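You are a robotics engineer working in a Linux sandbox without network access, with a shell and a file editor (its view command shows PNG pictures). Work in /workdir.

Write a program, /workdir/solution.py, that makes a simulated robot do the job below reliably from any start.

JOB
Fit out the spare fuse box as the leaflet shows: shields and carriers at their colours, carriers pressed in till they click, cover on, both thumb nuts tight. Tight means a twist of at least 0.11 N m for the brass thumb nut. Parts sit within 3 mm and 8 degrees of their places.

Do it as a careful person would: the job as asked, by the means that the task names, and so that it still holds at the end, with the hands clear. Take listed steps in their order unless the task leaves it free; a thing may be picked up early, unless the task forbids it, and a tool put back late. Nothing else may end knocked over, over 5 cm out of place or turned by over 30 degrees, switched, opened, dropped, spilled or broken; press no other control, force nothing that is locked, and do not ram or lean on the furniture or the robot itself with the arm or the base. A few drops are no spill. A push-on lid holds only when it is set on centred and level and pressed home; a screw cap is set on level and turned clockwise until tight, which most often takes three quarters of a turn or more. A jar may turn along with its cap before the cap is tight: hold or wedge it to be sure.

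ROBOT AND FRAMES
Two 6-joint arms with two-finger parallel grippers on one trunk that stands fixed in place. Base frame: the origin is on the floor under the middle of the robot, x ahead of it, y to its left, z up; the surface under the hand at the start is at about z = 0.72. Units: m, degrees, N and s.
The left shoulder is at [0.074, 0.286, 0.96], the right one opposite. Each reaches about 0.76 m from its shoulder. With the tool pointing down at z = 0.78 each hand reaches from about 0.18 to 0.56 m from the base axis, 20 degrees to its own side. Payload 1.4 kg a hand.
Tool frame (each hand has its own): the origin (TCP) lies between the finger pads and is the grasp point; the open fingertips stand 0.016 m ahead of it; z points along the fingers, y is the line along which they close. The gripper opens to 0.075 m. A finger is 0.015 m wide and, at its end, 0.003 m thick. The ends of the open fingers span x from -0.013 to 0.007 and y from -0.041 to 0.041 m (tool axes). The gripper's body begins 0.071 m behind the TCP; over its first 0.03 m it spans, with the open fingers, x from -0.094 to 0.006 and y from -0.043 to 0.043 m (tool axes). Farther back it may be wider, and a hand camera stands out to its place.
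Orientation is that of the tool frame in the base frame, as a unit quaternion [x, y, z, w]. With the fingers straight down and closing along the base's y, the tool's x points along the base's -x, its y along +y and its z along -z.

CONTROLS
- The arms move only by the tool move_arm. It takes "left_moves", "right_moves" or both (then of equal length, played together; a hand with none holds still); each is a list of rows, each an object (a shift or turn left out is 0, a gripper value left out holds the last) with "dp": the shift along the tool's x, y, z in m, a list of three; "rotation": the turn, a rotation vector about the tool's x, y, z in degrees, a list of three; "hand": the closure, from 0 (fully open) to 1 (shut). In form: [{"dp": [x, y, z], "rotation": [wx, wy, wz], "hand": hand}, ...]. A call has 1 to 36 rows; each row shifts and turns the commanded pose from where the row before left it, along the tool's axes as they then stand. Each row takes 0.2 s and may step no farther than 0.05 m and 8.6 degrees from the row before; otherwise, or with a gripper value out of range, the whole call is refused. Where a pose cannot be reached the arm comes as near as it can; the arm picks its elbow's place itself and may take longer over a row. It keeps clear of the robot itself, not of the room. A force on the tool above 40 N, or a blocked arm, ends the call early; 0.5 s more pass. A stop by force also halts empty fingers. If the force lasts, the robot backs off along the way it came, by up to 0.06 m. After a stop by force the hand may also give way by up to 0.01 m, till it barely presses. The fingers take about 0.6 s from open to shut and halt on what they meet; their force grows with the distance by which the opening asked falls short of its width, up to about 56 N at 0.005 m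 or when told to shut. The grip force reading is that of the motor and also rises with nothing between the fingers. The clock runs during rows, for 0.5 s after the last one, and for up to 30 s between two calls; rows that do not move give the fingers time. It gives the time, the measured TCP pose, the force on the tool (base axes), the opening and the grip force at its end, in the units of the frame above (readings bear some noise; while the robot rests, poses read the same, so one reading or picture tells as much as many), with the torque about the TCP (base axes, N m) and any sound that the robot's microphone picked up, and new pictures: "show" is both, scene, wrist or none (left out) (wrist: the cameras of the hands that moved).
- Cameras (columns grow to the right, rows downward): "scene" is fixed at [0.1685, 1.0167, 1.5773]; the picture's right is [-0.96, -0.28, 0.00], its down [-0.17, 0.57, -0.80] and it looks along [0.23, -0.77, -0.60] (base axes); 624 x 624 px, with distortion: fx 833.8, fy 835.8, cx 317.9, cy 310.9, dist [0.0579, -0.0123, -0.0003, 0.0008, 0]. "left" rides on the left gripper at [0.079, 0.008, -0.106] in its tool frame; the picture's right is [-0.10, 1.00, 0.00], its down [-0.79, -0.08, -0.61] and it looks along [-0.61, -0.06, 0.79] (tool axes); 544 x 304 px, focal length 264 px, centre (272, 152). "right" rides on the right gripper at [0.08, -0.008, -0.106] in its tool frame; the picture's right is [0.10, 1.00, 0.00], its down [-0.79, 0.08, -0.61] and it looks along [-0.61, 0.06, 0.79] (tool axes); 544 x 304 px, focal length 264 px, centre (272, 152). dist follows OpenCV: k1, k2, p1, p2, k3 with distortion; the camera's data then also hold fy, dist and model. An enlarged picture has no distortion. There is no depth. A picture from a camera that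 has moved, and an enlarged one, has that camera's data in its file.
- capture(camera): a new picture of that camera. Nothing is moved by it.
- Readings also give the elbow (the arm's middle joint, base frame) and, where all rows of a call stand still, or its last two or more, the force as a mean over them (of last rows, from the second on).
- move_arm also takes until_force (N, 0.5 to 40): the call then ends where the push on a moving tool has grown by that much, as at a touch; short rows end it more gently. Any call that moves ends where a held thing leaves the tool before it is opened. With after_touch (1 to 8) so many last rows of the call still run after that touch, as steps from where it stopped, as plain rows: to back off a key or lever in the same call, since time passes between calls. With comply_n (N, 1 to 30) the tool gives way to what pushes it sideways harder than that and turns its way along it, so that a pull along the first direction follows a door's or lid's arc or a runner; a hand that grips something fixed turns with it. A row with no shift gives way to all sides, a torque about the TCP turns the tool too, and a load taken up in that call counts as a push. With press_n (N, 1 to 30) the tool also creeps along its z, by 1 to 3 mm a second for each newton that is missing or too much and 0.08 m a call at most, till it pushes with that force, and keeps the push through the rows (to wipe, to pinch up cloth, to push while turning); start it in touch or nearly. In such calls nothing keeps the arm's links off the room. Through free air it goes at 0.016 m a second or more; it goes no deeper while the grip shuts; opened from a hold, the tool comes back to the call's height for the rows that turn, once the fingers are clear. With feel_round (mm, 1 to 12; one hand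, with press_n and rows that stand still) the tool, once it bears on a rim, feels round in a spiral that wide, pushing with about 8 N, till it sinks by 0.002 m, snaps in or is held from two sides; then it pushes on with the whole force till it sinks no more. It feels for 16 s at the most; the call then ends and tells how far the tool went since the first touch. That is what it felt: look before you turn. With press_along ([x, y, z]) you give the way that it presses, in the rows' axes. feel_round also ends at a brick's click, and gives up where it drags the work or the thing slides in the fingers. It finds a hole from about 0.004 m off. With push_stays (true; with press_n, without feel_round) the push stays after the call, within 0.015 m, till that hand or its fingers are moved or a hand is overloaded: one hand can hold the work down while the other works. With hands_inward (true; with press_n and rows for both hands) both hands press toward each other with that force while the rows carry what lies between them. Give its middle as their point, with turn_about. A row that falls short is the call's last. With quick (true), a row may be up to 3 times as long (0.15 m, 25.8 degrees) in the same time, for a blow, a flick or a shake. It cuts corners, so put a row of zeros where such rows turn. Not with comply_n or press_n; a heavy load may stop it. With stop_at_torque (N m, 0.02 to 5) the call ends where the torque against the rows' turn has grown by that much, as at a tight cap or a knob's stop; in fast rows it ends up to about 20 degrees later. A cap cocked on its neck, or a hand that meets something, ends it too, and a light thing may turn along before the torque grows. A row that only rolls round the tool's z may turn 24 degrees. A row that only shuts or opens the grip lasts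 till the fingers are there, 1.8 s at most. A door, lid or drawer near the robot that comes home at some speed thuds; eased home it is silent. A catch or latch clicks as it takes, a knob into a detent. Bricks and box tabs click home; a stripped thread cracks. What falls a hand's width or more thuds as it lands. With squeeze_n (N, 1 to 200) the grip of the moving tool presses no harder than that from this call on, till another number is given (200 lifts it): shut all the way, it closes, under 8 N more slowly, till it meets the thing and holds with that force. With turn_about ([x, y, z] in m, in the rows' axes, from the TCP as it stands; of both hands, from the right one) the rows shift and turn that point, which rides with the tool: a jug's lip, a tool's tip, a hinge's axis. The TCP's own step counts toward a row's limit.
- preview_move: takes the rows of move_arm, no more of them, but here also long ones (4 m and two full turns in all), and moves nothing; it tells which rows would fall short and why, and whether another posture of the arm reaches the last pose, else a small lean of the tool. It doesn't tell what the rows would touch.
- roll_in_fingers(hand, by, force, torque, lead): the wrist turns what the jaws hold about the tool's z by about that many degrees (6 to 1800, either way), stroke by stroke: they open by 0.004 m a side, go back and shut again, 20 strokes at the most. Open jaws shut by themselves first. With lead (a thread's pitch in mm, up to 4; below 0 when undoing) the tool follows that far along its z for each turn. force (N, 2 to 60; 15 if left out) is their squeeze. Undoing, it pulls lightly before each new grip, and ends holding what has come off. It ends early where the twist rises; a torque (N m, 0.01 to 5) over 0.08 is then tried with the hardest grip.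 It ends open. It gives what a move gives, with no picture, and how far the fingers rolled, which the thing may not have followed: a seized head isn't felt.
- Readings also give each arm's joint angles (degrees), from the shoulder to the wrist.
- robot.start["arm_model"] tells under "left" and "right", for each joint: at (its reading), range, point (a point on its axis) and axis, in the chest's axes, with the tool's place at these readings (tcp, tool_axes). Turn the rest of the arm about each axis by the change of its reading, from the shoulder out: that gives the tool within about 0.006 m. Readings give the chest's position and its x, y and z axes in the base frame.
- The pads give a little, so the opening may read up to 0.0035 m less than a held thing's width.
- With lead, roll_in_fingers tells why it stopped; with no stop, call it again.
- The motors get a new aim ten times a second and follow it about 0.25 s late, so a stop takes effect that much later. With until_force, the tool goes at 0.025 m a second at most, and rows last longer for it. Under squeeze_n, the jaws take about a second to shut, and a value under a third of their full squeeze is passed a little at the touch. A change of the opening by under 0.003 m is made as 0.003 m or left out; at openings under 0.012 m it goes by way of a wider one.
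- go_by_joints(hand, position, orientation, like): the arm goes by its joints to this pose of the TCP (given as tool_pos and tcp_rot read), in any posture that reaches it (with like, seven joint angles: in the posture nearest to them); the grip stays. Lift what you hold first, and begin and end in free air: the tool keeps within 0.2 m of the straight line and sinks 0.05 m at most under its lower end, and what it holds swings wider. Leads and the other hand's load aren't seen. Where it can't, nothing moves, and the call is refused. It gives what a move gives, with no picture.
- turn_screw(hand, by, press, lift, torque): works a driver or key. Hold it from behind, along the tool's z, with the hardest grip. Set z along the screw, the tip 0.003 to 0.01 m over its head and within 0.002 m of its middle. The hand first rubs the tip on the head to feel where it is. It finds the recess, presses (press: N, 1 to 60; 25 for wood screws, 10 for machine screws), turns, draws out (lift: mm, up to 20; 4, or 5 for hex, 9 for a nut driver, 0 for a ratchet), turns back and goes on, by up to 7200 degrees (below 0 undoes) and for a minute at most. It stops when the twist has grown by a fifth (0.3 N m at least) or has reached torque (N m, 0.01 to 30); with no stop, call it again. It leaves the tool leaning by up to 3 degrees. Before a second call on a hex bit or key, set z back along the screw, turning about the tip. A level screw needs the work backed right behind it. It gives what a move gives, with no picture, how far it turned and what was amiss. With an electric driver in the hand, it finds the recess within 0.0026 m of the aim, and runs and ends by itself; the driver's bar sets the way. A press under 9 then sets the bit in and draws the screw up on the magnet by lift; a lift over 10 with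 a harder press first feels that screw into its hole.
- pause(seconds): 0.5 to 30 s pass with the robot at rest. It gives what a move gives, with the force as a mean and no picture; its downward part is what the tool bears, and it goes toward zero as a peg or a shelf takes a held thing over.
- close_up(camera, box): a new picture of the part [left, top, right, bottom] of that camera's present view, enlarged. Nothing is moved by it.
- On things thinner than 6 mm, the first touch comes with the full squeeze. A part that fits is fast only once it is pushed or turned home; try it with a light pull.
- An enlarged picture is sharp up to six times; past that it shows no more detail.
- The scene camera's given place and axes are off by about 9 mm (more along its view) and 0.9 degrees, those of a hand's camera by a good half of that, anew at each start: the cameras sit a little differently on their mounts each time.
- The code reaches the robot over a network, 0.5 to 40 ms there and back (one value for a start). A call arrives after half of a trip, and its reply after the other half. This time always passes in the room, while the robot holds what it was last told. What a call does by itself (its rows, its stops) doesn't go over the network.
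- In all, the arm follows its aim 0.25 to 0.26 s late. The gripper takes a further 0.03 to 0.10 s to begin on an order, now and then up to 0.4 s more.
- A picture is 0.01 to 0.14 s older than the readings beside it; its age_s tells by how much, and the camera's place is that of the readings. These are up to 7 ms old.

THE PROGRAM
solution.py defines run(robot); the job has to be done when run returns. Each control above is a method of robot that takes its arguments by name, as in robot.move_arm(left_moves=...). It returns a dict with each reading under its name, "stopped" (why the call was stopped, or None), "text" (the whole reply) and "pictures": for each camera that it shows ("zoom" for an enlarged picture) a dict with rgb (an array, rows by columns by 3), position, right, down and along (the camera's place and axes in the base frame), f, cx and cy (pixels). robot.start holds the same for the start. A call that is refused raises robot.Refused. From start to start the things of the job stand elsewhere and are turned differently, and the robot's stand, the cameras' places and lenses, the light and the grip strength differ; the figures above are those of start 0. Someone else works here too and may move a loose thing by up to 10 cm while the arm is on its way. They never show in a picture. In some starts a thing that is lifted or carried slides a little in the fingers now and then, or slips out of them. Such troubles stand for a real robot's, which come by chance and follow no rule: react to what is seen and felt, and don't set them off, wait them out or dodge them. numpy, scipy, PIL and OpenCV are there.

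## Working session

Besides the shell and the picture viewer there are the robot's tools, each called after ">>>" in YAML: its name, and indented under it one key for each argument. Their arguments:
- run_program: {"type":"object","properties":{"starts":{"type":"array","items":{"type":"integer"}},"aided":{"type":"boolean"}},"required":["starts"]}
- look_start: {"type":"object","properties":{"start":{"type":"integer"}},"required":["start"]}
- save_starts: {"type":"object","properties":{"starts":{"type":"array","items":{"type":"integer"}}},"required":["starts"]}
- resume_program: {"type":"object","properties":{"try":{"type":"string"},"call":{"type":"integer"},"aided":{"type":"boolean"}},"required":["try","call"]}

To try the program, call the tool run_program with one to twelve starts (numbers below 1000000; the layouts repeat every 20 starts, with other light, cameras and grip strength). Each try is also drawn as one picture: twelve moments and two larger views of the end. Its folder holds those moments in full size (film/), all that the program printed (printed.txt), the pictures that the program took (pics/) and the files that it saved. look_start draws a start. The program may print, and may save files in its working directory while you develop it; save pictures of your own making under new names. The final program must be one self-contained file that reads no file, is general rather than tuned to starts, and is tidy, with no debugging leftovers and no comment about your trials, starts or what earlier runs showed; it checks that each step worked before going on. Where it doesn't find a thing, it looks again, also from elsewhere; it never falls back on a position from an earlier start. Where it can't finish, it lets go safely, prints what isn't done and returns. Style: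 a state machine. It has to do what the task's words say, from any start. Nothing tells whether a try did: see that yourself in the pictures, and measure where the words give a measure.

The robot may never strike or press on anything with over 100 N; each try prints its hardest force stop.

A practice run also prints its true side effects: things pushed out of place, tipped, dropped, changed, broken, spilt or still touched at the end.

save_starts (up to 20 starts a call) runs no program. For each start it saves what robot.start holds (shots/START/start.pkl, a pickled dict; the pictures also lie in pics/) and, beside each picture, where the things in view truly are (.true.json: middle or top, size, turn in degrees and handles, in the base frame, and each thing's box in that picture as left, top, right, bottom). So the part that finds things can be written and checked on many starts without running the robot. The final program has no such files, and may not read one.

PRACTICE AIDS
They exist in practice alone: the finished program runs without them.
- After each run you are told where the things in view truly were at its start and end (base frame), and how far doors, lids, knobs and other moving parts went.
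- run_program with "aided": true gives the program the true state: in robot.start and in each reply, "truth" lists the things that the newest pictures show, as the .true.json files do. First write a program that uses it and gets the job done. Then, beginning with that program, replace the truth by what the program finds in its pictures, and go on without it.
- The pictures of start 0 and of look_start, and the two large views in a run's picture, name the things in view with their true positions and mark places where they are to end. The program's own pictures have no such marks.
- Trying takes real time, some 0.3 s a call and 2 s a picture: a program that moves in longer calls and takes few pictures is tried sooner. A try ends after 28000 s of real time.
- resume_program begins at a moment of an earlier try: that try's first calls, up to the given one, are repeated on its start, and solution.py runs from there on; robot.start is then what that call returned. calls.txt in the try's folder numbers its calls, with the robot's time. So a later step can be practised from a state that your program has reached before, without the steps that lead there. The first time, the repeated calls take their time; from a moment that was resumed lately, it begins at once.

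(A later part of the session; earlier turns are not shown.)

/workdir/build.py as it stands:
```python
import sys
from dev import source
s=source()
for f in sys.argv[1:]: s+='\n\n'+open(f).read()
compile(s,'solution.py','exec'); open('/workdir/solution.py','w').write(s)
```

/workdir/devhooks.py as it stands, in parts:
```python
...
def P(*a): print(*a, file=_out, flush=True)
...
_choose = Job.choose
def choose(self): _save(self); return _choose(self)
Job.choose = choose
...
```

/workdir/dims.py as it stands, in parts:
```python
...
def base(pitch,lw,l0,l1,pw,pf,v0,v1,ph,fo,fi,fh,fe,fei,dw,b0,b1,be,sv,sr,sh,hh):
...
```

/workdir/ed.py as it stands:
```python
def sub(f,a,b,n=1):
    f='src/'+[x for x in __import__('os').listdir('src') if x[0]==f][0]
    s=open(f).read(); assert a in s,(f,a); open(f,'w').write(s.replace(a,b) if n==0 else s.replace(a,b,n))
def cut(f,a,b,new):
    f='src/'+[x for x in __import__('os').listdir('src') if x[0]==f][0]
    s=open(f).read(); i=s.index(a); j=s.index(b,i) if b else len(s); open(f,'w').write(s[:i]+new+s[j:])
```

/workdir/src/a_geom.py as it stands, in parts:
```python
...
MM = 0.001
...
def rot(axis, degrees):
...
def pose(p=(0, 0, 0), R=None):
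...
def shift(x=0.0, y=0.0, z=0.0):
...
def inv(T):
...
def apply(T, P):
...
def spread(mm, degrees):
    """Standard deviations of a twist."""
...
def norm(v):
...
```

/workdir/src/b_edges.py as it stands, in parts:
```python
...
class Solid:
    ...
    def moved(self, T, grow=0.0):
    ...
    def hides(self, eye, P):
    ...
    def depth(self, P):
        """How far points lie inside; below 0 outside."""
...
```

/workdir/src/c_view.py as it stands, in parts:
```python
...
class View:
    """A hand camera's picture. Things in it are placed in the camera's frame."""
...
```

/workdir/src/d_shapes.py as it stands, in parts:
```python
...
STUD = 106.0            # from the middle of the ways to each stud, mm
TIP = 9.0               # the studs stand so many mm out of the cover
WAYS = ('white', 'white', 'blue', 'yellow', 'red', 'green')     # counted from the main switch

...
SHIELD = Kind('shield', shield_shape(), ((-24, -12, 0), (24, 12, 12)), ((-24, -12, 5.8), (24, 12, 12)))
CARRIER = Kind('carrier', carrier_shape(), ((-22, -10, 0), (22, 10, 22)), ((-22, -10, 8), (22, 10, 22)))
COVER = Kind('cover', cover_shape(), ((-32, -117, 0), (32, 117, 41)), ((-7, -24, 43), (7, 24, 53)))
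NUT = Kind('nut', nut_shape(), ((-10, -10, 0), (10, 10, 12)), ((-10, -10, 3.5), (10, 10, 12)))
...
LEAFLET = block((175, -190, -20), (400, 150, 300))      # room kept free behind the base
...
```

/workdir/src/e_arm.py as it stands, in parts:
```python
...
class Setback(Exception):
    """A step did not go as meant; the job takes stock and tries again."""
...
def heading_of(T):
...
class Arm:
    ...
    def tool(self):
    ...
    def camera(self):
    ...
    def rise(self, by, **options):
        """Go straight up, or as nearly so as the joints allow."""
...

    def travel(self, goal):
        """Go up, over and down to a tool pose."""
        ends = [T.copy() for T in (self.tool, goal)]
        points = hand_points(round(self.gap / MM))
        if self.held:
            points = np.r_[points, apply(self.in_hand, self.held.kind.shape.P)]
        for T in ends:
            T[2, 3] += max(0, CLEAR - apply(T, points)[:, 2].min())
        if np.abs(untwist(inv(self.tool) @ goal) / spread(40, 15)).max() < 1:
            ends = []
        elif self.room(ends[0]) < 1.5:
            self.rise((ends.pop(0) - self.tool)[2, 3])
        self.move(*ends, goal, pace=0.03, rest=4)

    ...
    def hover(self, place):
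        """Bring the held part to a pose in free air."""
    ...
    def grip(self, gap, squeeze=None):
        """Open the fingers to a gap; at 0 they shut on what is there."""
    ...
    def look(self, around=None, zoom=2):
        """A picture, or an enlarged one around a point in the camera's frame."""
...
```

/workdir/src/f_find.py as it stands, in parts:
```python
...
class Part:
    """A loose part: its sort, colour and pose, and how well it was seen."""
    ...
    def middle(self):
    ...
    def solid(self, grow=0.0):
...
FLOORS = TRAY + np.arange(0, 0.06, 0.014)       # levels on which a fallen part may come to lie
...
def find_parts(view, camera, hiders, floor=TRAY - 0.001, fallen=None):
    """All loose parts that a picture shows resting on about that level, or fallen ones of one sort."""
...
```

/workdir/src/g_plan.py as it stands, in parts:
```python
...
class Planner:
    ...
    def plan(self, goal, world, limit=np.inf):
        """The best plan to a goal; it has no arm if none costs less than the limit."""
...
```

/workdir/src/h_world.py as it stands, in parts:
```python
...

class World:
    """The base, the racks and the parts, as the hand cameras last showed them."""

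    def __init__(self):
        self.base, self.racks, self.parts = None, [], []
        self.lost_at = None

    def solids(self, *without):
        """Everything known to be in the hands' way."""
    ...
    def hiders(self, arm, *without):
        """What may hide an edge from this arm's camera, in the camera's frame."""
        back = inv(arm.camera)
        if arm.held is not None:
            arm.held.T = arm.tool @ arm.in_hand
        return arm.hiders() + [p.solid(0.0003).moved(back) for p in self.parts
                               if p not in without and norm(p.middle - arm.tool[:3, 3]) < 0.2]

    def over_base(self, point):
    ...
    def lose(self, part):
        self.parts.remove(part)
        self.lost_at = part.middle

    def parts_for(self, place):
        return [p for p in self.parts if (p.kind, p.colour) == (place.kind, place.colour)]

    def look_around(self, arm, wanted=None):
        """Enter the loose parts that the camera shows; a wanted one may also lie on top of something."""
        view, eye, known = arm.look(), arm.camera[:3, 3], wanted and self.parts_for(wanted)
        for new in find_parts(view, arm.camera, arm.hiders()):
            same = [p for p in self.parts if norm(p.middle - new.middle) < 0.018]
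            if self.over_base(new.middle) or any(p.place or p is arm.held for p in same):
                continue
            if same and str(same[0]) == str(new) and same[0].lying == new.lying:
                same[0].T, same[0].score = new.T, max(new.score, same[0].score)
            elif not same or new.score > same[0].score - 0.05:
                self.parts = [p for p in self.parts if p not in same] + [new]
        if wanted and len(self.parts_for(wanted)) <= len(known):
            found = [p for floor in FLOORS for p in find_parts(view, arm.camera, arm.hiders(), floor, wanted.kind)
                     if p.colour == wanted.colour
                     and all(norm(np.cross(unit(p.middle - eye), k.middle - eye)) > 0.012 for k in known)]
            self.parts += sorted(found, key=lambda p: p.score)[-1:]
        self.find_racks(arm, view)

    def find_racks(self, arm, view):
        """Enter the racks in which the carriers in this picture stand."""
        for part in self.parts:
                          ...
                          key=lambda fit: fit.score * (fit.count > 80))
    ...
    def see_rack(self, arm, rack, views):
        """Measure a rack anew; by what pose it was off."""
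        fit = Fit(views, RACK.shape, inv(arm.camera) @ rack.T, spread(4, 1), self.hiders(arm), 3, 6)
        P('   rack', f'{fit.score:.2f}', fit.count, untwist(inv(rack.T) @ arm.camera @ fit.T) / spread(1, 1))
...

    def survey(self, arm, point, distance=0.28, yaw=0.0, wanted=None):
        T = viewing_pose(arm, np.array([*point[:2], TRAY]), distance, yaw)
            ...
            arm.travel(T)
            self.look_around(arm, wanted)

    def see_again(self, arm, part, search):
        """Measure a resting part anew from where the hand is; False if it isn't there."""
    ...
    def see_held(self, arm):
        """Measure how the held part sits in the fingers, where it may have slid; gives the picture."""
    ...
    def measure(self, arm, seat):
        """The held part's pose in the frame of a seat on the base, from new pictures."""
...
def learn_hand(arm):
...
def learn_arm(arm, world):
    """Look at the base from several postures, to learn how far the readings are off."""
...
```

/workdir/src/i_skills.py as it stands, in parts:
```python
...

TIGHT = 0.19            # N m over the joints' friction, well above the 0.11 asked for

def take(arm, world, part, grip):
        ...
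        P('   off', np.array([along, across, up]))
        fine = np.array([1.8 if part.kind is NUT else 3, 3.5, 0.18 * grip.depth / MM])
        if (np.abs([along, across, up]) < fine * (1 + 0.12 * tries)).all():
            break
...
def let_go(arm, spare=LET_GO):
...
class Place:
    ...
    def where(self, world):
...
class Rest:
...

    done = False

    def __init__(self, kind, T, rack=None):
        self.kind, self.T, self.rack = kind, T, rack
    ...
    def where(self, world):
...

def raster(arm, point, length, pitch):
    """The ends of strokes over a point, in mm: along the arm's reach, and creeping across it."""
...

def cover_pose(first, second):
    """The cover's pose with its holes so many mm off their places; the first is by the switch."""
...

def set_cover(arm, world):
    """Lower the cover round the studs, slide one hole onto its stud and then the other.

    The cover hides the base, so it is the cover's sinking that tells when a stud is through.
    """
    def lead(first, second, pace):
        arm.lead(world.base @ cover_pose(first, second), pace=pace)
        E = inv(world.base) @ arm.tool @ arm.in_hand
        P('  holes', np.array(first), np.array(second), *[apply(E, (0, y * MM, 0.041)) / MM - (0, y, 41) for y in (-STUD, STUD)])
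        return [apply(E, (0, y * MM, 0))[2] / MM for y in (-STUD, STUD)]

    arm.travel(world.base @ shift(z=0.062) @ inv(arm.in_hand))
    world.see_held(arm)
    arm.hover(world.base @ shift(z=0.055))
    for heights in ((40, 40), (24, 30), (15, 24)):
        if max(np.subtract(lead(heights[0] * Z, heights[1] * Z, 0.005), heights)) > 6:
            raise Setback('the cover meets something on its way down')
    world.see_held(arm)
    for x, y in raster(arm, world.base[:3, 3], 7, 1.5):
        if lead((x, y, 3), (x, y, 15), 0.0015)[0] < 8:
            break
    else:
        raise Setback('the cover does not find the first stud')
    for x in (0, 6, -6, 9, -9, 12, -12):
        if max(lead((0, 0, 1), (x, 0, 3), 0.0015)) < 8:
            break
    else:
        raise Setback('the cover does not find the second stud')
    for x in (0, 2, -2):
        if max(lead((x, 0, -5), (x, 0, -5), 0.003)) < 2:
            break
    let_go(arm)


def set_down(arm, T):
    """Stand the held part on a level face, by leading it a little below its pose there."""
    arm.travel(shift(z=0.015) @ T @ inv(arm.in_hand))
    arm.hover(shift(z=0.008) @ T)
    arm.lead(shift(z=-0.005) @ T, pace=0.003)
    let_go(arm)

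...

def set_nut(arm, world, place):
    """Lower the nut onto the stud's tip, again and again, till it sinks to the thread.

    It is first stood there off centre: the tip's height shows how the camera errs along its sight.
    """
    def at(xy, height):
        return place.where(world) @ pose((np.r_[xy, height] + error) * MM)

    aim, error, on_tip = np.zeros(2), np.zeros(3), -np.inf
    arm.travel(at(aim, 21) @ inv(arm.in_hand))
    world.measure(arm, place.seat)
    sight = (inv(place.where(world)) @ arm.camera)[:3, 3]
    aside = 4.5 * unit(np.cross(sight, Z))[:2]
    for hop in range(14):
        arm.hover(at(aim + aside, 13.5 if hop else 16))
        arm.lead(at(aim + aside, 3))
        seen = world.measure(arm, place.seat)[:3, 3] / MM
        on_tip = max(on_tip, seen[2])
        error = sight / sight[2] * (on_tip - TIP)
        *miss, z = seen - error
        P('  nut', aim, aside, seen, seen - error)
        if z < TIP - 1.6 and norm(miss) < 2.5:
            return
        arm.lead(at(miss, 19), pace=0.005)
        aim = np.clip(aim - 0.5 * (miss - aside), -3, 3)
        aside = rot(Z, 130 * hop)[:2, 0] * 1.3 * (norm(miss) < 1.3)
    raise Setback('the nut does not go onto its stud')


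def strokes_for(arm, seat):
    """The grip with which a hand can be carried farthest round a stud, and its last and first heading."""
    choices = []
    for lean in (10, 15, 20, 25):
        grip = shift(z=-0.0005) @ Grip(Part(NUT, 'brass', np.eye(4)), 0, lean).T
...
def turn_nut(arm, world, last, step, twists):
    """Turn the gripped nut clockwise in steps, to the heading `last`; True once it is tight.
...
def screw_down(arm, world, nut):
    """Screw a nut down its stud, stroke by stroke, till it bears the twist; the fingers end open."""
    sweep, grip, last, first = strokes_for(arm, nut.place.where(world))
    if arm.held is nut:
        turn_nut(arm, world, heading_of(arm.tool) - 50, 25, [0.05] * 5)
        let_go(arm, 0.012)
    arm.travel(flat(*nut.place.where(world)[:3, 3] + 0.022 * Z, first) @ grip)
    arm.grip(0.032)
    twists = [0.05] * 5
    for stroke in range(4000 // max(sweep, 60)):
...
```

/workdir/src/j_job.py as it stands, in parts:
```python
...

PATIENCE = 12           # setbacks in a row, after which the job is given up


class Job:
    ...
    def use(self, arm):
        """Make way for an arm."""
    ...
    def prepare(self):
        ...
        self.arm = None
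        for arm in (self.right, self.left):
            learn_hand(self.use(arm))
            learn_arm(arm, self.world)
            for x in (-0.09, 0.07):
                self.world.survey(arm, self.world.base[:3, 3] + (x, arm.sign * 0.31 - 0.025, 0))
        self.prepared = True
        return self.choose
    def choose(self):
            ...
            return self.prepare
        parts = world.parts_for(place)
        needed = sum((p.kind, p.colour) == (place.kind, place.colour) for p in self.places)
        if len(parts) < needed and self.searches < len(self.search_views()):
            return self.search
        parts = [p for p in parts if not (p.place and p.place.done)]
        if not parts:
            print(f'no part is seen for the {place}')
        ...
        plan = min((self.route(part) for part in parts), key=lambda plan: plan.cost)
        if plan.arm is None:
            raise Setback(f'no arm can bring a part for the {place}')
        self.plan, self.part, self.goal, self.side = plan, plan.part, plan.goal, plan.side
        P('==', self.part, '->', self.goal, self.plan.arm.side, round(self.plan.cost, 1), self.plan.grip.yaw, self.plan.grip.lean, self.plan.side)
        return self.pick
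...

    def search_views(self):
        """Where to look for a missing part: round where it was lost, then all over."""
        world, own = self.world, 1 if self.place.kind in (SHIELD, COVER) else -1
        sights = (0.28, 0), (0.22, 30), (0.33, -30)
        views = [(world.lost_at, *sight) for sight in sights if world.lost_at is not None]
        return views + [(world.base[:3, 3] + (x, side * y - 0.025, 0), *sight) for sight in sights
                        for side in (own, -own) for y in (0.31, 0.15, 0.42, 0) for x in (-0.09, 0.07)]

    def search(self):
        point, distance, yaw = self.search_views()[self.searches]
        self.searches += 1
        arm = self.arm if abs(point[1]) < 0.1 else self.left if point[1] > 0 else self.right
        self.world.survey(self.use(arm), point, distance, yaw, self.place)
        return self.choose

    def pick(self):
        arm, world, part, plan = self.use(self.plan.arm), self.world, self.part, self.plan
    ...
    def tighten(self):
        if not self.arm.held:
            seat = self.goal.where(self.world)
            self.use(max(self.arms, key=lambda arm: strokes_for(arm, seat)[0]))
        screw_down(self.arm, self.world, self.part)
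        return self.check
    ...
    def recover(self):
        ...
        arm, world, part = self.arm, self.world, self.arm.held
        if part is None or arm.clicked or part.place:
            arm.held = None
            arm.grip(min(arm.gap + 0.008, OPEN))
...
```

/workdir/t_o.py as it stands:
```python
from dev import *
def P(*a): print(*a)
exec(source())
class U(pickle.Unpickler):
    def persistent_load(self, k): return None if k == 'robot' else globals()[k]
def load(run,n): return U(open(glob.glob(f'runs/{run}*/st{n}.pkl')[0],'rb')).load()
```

```bash
cd /workdir && cp -r src src_039 && cat > e1.py <<'E'
from ed import *
# cover
cut('i','def raster(','def cover_pose(','')
cut('i','def set_cover(','def set_down(','''def set_cover(arm, world):
    """Lower the cover round the studs, and dab one hole onto its stud and then the other.

    The cover hides the base, so it is the cover's sinking that tells when a stud is through.
    """
    def lead(first, second, pace=0.003):
        arm.lead(world.base @ cover_pose(first, second), pace=pace)
        E = inv(world.base) @ arm.tool @ arm.in_hand
        holes = np.array([apply(E, (0, y * MM, 0.041)) / MM - (0, y, 41) for y in (-STUD, STUD)])
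        P('  holes', np.array(first), np.array(second), *holes)
        return holes

    def dab(hole, asides, lead_hole):
        aim = np.zeros(2)
        for aside in asides:
            lead_hole((*aim + aside, 17))
            *landed, height = lead_hole((*aim + aside, 3))[hole]
            if height < 8:
                return
            lead_hole((*landed, 22))
            world.see_held(arm)
            aim = np.clip(aim - 0.4 * (landed - aside), -3, 3)
        raise Setback('the cover does not find a stud')

    arm.travel(world.base @ shift(z=0.062) @ inv(arm.in_hand))
    world.see_held(arm)
    arm.hover(world.base @ shift(z=0.055))
    for heights in ((40, 40), (24, 30)):
        if (lead(heights[0] * Z, heights[1] * Z, 0.005)[:, 2] - heights).max() > 6:
            raise Setback('the cover meets something on its way down')
    world.see_held(arm)
    spiral = [rot(Z, 137 * k)[:2, 0] * (1.5 + 0.15 * k) * (k > 1) for k in range(24)]
    dab(0, spiral, lambda off: lead(off, (*off[:2], 14 + off[2] / 2)))
    across = [np.array([x, 0]) for x in (0, 0, 2, -2, 3.5, -3.5, 1, -1, 5, -5)]
    dab(1, across, lambda off: lead((0, 0, 1), (off[0], 0, off[2])))
    for x in (0, 2, -2):
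        if lead((x, 0, -5), (x, 0, -5))[:, 2].max() < 2:
            break
    let_go(arm)


''')
# nut
cut('i','def set_nut(','def strokes_for(','''def set_nut(arm, world, place):
    """Stand the nut on the stud's tip, again and again, till it sinks to the thread; start it there.

    The camera errs most along its line of sight. How much, the tip's known height shows.
    """
    def at(xy, height):
        return place.where(world) @ pose((np.r_[xy, height] + error) * MM)

    aim, aside, error, on_tip = np.zeros(2), np.zeros(2), np.zeros(3), [TIP - 1]
    arm.travel(at(aim, 21) @ inv(arm.in_hand))
    world.measure(arm, place.seat)
    sight = (inv(place.where(world)) @ arm.camera)[:3, 3]
    for hop in range(16):
        arm.hover(at(aim + aside, 13.5 if hop else 16))
        arm.lead(at(aim + aside, 3))
        seen = world.measure(arm, place.seat)[:3, 3] / MM
        by_stud = seen - sight * (seen[:2] @ sight[:2]) / (sight[:2] @ sight[:2])
        centred = norm(by_stud[:2]) < 1.6 and abs(by_stud[2] - THREAD) < 1.8
        P('  nut', aim, aside, seen, by_stud, centred, np.median(on_tip))
        if centred:
            turn_nut(arm, world, heading_of(arm.tool) - 40, 20, [FREE_TWIST] * 5)
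        else:
            on_tip.append(seen[2])
        if centred and seen[2] < np.median(on_tip) - 2 or arm.holds_fast():
            return let_go(arm, 0.012)
        error = sight / sight[2] * (np.median(on_tip) - TIP)
        miss = (seen - error)[:2]
        aim = np.clip(aim - 0.5 * (miss - aside), -3, 3)
        aside = rot(Z, 130 * hop)[:2, 0] * 1.3 * (norm(miss) < 1.3)
    raise Setback('the nut does not go onto its stud')


''')
sub('i','''    if arm.held is nut:
        turn_nut(arm, world, heading_of(arm.tool) - 50, 25, [0.05] * 5)
        let_go(arm, 0.012)
''','')
sub('i','    twists = [0.05] * 5','    twists = [FREE_TWIST] * 5')
sub('i',"TIGHT = 0.19            # N m over the joints' friction, well above the 0.11 asked for","FREE_TWIST = 0.05       # N m, about what the joints' friction reads as\nTIGHT = 0.19            # N m over that friction, well above the 0.11 asked for")
sub('d',"WAYS = (","THREAD = 5.6            # and a nut sinks to this height before its thread takes\nWAYS = (")
sub('i','''    done = False

    def __init__(self, kind, T, rack''','''    done = on_stud = False

    def __init__(self, kind, T, rack''')
sub('i','''        fine = np.array([1.8 if part.kind is NUT else 3, 3.5, 0.18 * grip.depth / MM])
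        if (np.abs([along, across, up]) < fine * (1 + 0.12 * tries)).all():''','''        fine = np.array([1.8 if part.kind is NUT else 3, 3.5, 0.15 * grip.depth / MM])
        if (np.abs([along, across, up]) < fine * (1 + np.array([0.12, 0.12, 0.3]) * tries)).all():''')
sub('e','''    def travel(self, goal):''','''    def holds_fast(self):
        """Whether a light pull upward leaves the held part where it is."""
        low = self.tool[2, 3]
        self.rise(0.01, pace=0.005, free=False)
        P('  pull', (self.tool[2, 3] - low) / MM)
        return self.tool[2, 3] - low < 0.004

    def travel(self, goal):''')
sub('j','''        if not self.arm.held:
            seat = self.goal.where(self.world)
            self.use(max(self.arms, key=lambda arm: strokes_for(arm, seat)[0]))
        screw_down(self.arm, self.world, self.part)''','''        seat = self.goal.where(self.world)
        arm = max(self.arms, key=lambda arm: strokes_for(arm, seat)[0] + 30 * (arm is self.arm))
        screw_down(self.use(arm), self.world, self.part)''')
sub('j','''        if part is None or arm.clicked or part.place:
            arm.held = None''','''        if part and self.goal.on_stud and arm.gap > 0.008 and arm.holds_fast():
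            part.T, part.place = arm.tool @ arm.in_hand, self.goal
        if part is None or arm.clicked or part.place:
            arm.held = None''')
# racks hide
sub('h','''        return arm.hiders() + [p.solid(0.0003).moved(back) for p in self.parts
''','''        return arm.hiders() + [p.solid(0.0003).moved(back) for p in self.parts + self.racks
''')
sub('h',"spread(4, 1), self.hiders(arm), 3, 6)","spread(4, 1), self.hiders(arm, rack), 3, 6)")
# lost parts
sub('h',"        self.lost_at = None\n","        self.lost = None        # the part that last went missing\n")
sub('h',"        self.lost_at = part.middle\n","        self.lost = part\n")
cut('h','    def look_around(','    def find_racks(','''    def look_around(self, arm, fallen=None):
        """Enter the loose parts that the camera shows; a fallen one may also lie on top of something."""
        view, eye, count = arm.look(), arm.camera[:3, 3], fallen and len(self.parts_for(fallen))
        leaflet = LEAFLET.moved(self.base)
        for new in find_parts(view, arm.camera, arm.hiders()):
            same = [p for p in self.parts if norm(p.middle - new.middle) < 0.018]
            if self.over_base(new.middle) or leaflet.hides(eye, new.middle[None])[0]:
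                continue
            if any(p.place or p is arm.held for p in same):
                continue
            if same and str(same[0]) == str(new) and same[0].lying == new.lying:
                same[0].T, same[0].score = new.T, max(new.score, same[0].score)
            elif not same or new.score > same[0].score - 0.05:
                self.parts = [p for p in self.parts if p not in same] + [new]
        if fallen and len(self.parts_for(fallen)) <= count:
            alike = [p.solid(0.002) for p in self.parts if p.colour == fallen.colour] + [leaflet]
            found = [p for floor in FLOORS for p in find_parts(view, arm.camera, arm.hiders(), floor, fallen.kind)
                     if p.colour == fallen.colour
                     and not any(solid.hides(eye, eye + 1.5 * (p.middle - eye)[None])[0] for solid in alike)]
            self.parts += sorted(found, key=lambda p: p.score)[-1:]
        self.find_racks(arm, view)

''')
sub('h','''    def survey(self, arm, point, distance=0.28, yaw=0.0, wanted=None):''','''    def survey(self, arm, point, distance=0.28, yaw=0.0, fallen=None):''')
sub('h','self.look_around(arm, wanted)','self.look_around(arm, fallen)')
sub('h','''    def parts_for(self, place):
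        return [p for p in self.parts if (p.kind, p.colour) == (place.kind, place.colour)]''','''    def parts_for(self, place):
        return [p for p in self.parts if alike(p, place)]''')
sub('h','class World:','''def alike(a, b):
    return (a.kind, a.colour) == (b.kind, b.colour)


class World:''')
sub('h','            alike = [p.solid','            known = [p.solid'); sub('h','for solid in alike)','for solid in known)')
sub('j','''        for arm in (self.right, self.left):
            learn_hand(self.use(arm))
            learn_arm(arm, self.world)
            for x in (-0.09, 0.07):
                self.world.survey(arm, self.world.base[:3, 3] + (x, arm.sign * 0.31 - 0.025, 0))
''','''        for arm, kinds in ((self.right, (CARRIER, NUT)), (self.left, (SHIELD, COVER))):
            learn_hand(self.use(arm))
            learn_arm(arm, self.world)
            for k, (x, y) in enumerate(TRAY_VIEWS):
                if k < 2 or any(self.lacks(place) for place in self.places if place.kind in kinds):
                    self.world.survey(arm, self.beside_base(x, arm.sign * y))
''')
sub('j','''    def choose(self):''','''    def beside_base(self, x, y):
        return self.world.base[:3, 3] + (x, y - 0.025, 0)

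    def lacks(self, place):
        """Whether fewer parts of a place's sort are known than the box takes."""
        return len(self.world.parts_for(place)) < sum(alike(other, place) for other in self.places)

    def choose(self):''')
sub('j','''        parts = world.parts_for(place)
        needed = sum((p.kind, p.colour) == (place.kind, place.colour) for p in self.places)
        if len(parts) < needed and self.searches < len(self.search_views()):
            return self.search
        parts = [p for p in parts if not (p.place and p.place.done)]
''','''        if self.lacks(place) and self.searches < len(self.search_views()):
            return self.search
        parts = [p for p in world.parts_for(place) if not (p.place and p.place.done)]
''')
sub('j','''        if plan.arm is None:
            raise Setback(f'no arm can bring a part for the {place}')''','''        if plan.arm is None:
            for part in parts:
                world.lose(part)
            raise Setback(f'no arm can bring a part for the {place}')''')
cut('j','    def search_views(','    def pick(','''    def search_views(self):
        """Where to look for a missing part: round where it was lost, then all over."""
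        lost, own = self.world.lost, 1 if self.place.kind in (SHIELD, COVER) else -1
        sights = (0.28, 0), (0.22, 30), (0.33, -30)
        views = [(lost.middle, *sight) for sight in sights if lost and alike(lost, self.place)]
        return views + [(self.beside_base(x, side * y), *sight) for sight in sights
                        for side in (own, -own) for y in (0.31, 0.15, 0.42, 0) for x in (-0.09, 0.07)]

    def search(self):
        point, distance, yaw = self.search_views()[self.searches]
        self.searches += 1
        arm, lost = self.arm if abs(point[1]) < 0.1 else self.left if point[1] > 0 else self.right, self.world.lost
        self.world.survey(self.use(arm), point, distance, yaw, lost if lost and alike(lost, self.place) else None)
        return self.choose

''')
sub('j',"PATIENCE = 12           # setbacks in a row, after which the job is given up","PATIENCE = 12           # setbacks in a row, after which the job is given up\nTRAY_VIEWS = ((-0.09, 0.31), (0.07, 0.31), (0, 0.37), (0, 0.25), (-0.11, 0.37), (0.1, 0.37), (0.1, 0.25))")
E
python3 e1.py && python3 build.py devhooks.py && python3 lint.py; sed -n 1,120p src/b_edges.py | head -60
```

```text
unused local width in __init__
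unused local side in finger_sections
unused local z in hand_points
unused local far in hand_points
unused local thick in hand_points
unused local shape in find_fingers
unused local view in find_fingers
unused local ray in find_fingers
unused local overlap in patch_guesses
unused local slides in patch_guesses
unused local back in hiders
unused local known in look_around
unused local E in lead
unused local others in vacant
unused local stance in table_stops
unused local yaws in table_stops
unused local lost in search_views
unused local own in search_views
unused globals {'_time', 'run'}
unused methods []
unused attrs set()
# ---------------------------------------------------------------- edge models

class Solid:
    """A convex body, normals . x <= offsets, that hides what lies behind it."""

    def __init__(self, normals, offsets):
        self.normals, self.offsets = np.array(normals, float), np.array(offsets, float)

    @staticmethod
    def box(lo, hi):
        return Solid(np.r_[np.eye(3), -np.eye(3)], np.r_[hi, np.negative(lo)])

    @staticmethod
    def around(points):
        planes = np.unique(ConvexHull(points).equations.round(6), axis=0)
        return Solid(planes[:, :3], -planes[:, 3])

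    def moved(self, T, grow=0.0):
        normals = self.normals @ T[:3, :3].T
        return Solid(normals, self.offsets + normals @ T[:3, 3] + grow)

    def hides(self, eye, P):
        gap = self.offsets - self.normals @ eye
        rate = (P - eye) @ self.normals.T
        with np.errstate(divide='ignore', invalid='ignore'):
            at = gap / rate
        enter = np.where(rate < 0, at, 0).max(1)
        leave = np.where(rate >= 0, at, 1).min(1)
        return np.maximum(enter, 0) < np.minimum(leave, 1)

    def depth(self, P):
        """How far points lie inside; below 0 outside."""
        return (self.offsets[:, None] - self.normals @ np.atleast_2d(P).T).min(0)


class Shape:
    """A thing's edges as sample points, in its own frame. Lengths are given in mm.

    Each sample has a place, a direction, an outward side, the normals of the two faces that
    meet there, a rounding radius, and whether it is darker (-1) or brighter (1) outside.
    """

    def __init__(self, step):
        self.step, self.rows, self.tags, self.solids, self.faces = step, [], [], [], []

    def paint(self, paint, normal, xs, ys, zs):
        """Spots on one face that all show the same paint."""
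        self.faces.append((paint, normal, np.array(list(itertools.product(xs, ys, zs))) * MM))

    def line(self, a, b, out, face, other=None, radius=0, outline=False, sign=0, tag='',
             margin=0.6, step=None):
        a, b = np.array(a, float), np.array(b, float)
        length = np.linalg.norm(b - a)
        along, inner = (b - a) / length, max(length - 2 * margin, 0)
        n = max(1, round(inner / (step or self.step)))
        for s in (length - inner) / 2 + (np.arange(n) + 0.5) * inner / n:
            self.rows.append(np.r_[(a + s * along) * MM, along, out, face,
                                   face if other is None else other, radius * MM, outline, sign])
            self.tags.append(tag)
```

```bash
cd /workdir && cat > t1.py <<'E'
from t_o import *
import t_o
L=pickle.load(open('runs/039_start106/log.pkl','rb'))
for n,idx in ((328,(161,)),(335,(164,)),(342,(167,168)),(351,(171,))):
  j=load('039_start106',n); w=j.world; arm=j.right
  part=[p for p in w.parts if str(p)=='blue carrier'][0]
  for k,i in enumerate(idx):
    arm.q,arm.gap=L[i]['q'],L[i]['gap']; arm.look=lambda *a,**k: View(L[i]['pic'])
    w.see_again(arm,part,4 if k else 14)
# phantoms
for run,n,i,side in (('039_start101',474,229,'left'),('039_start101',481,232,'left'),('039_start106',365,177,'right')):
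  L=pickle.load(open(f'runs/{run}/log.pkl','rb'))
  j=load(run,n); w=j.world; arm=getattr(j,L[i]['side'])
  arm.q,arm.gap=L[i]['q'],L[i]['gap']; arm.look=lambda *a,**k: View(L[i]['pic'])
  w.look_around(arm,Part(CARRIER,'white' if '101' in run else 'blue',np.eye(4)))
  print([(str(p),p.T[:3,3].round(3),round(p.score,2)) for p in j.world.parts if p.kind is CARRIER and not p.place])
E
python3 t1.py
```

```text
   see blue carrier 0.81 [-0.06  0.47  2.03  0.12  0.18  0.62]
   see blue carrier 0.81 [-2.48  0.99  1.26  1.63  0.02  0.62]
   see blue carrier 0.83 [ 0.19  1.    1.38 -0.56  0.03  0.61]
   see blue carrier 0.81 [-1.6   1.02  1.01  3.08 -0.23  0.36]
   see blue carrier 0.82 [-2.66  0.2   0.27  0.1  -1.95  1.09]
[('white carrier', array([ 0.38, -0.18,  0.74]), np.float64(0.85))]
[('white carrier', array([ 0.38, -0.18,  0.74]), np.float64(0.85))]
[('white carrier', array([ 0.38, -0.28,  0.74]), np.float64(0.85)), ('white carrier', array([ 0.47, -0.35,  0.74]), np.float64(0.85)), ('blue carrier', array([ 0.47, -0.  ,  0.74]), np.float64(0.69))]
```

```bash
cd /workdir && cat > e1.py <<'E'
from ed import *
cut('h','    def look_around(','    def find_racks(','''    def look_around(self, arm, fallen=None):
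        """Enter the loose parts that the camera shows; a fallen one may also lie on top of something."""
        view, count = arm.look(), fallen and len(self.parts_for(fallen))
        for new in find_parts(view, arm.camera, arm.hiders()):
            same = [p for p in self.parts if norm(p.middle - new.middle) < 0.018]
            if self.over_base(new.middle) or self.in_line(arm, new, LEAFLET.moved(self.base)):
                continue
            if any(p.place or p is arm.held for p in same):
                continue
            if same and alike(same[0], new) and same[0].lying == new.lying:
                same[0].T, same[0].score = new.T, max(new.score, same[0].score)
            elif not same or new.score > same[0].score - 0.05:
                self.parts = [p for p in self.parts if p not in same] + [new]
        if fallen and len(self.parts_for(fallen)) <= count:
            found = [p for floor in FLOORS for p in find_parts(view, arm.camera, arm.hiders(), floor, fallen.kind)
                     if alike(p, fallen) and not self.mistaken(arm, p)]
            self.parts += sorted(found, key=lambda p: p.score)[-1:]
        self.find_racks(arm, view)

    def in_line(self, arm, part, solid):
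        """Whether a solid lies on the camera's line of sight through a part."""
        eye = arm.camera[:3, 3]
        return solid.hides(eye, eye + 1.5 * (part.middle - eye)[None])[0]

    def mistaken(self, arm, part):
        """Whether a find lies inside a known thing, or is a known part of its colour or a drawing."""
        doubles = [p.solid(0.002) for p in self.parts if p.colour == part.colour] + [LEAFLET.moved(self.base)]
        return (any(solid.depth(part.middle)[0] > -0.002 for solid in self.solids())
                or any(self.in_line(arm, part, solid) for solid in doubles))

''')
E
python3 e1.py && python3 t1.py | tail -3; python3 build.py devhooks.py
```

```text
[('white carrier', array([ 0.38, -0.18,  0.74]), np.float64(0.85))]
[('white carrier', array([ 0.38, -0.18,  0.74]), np.float64(0.85))]
[('white carrier', array([ 0.38, -0.28,  0.74]), np.float64(0.85)), ('white carrier', array([ 0.47, -0.35,  0.74]), np.float64(0.85))]
```

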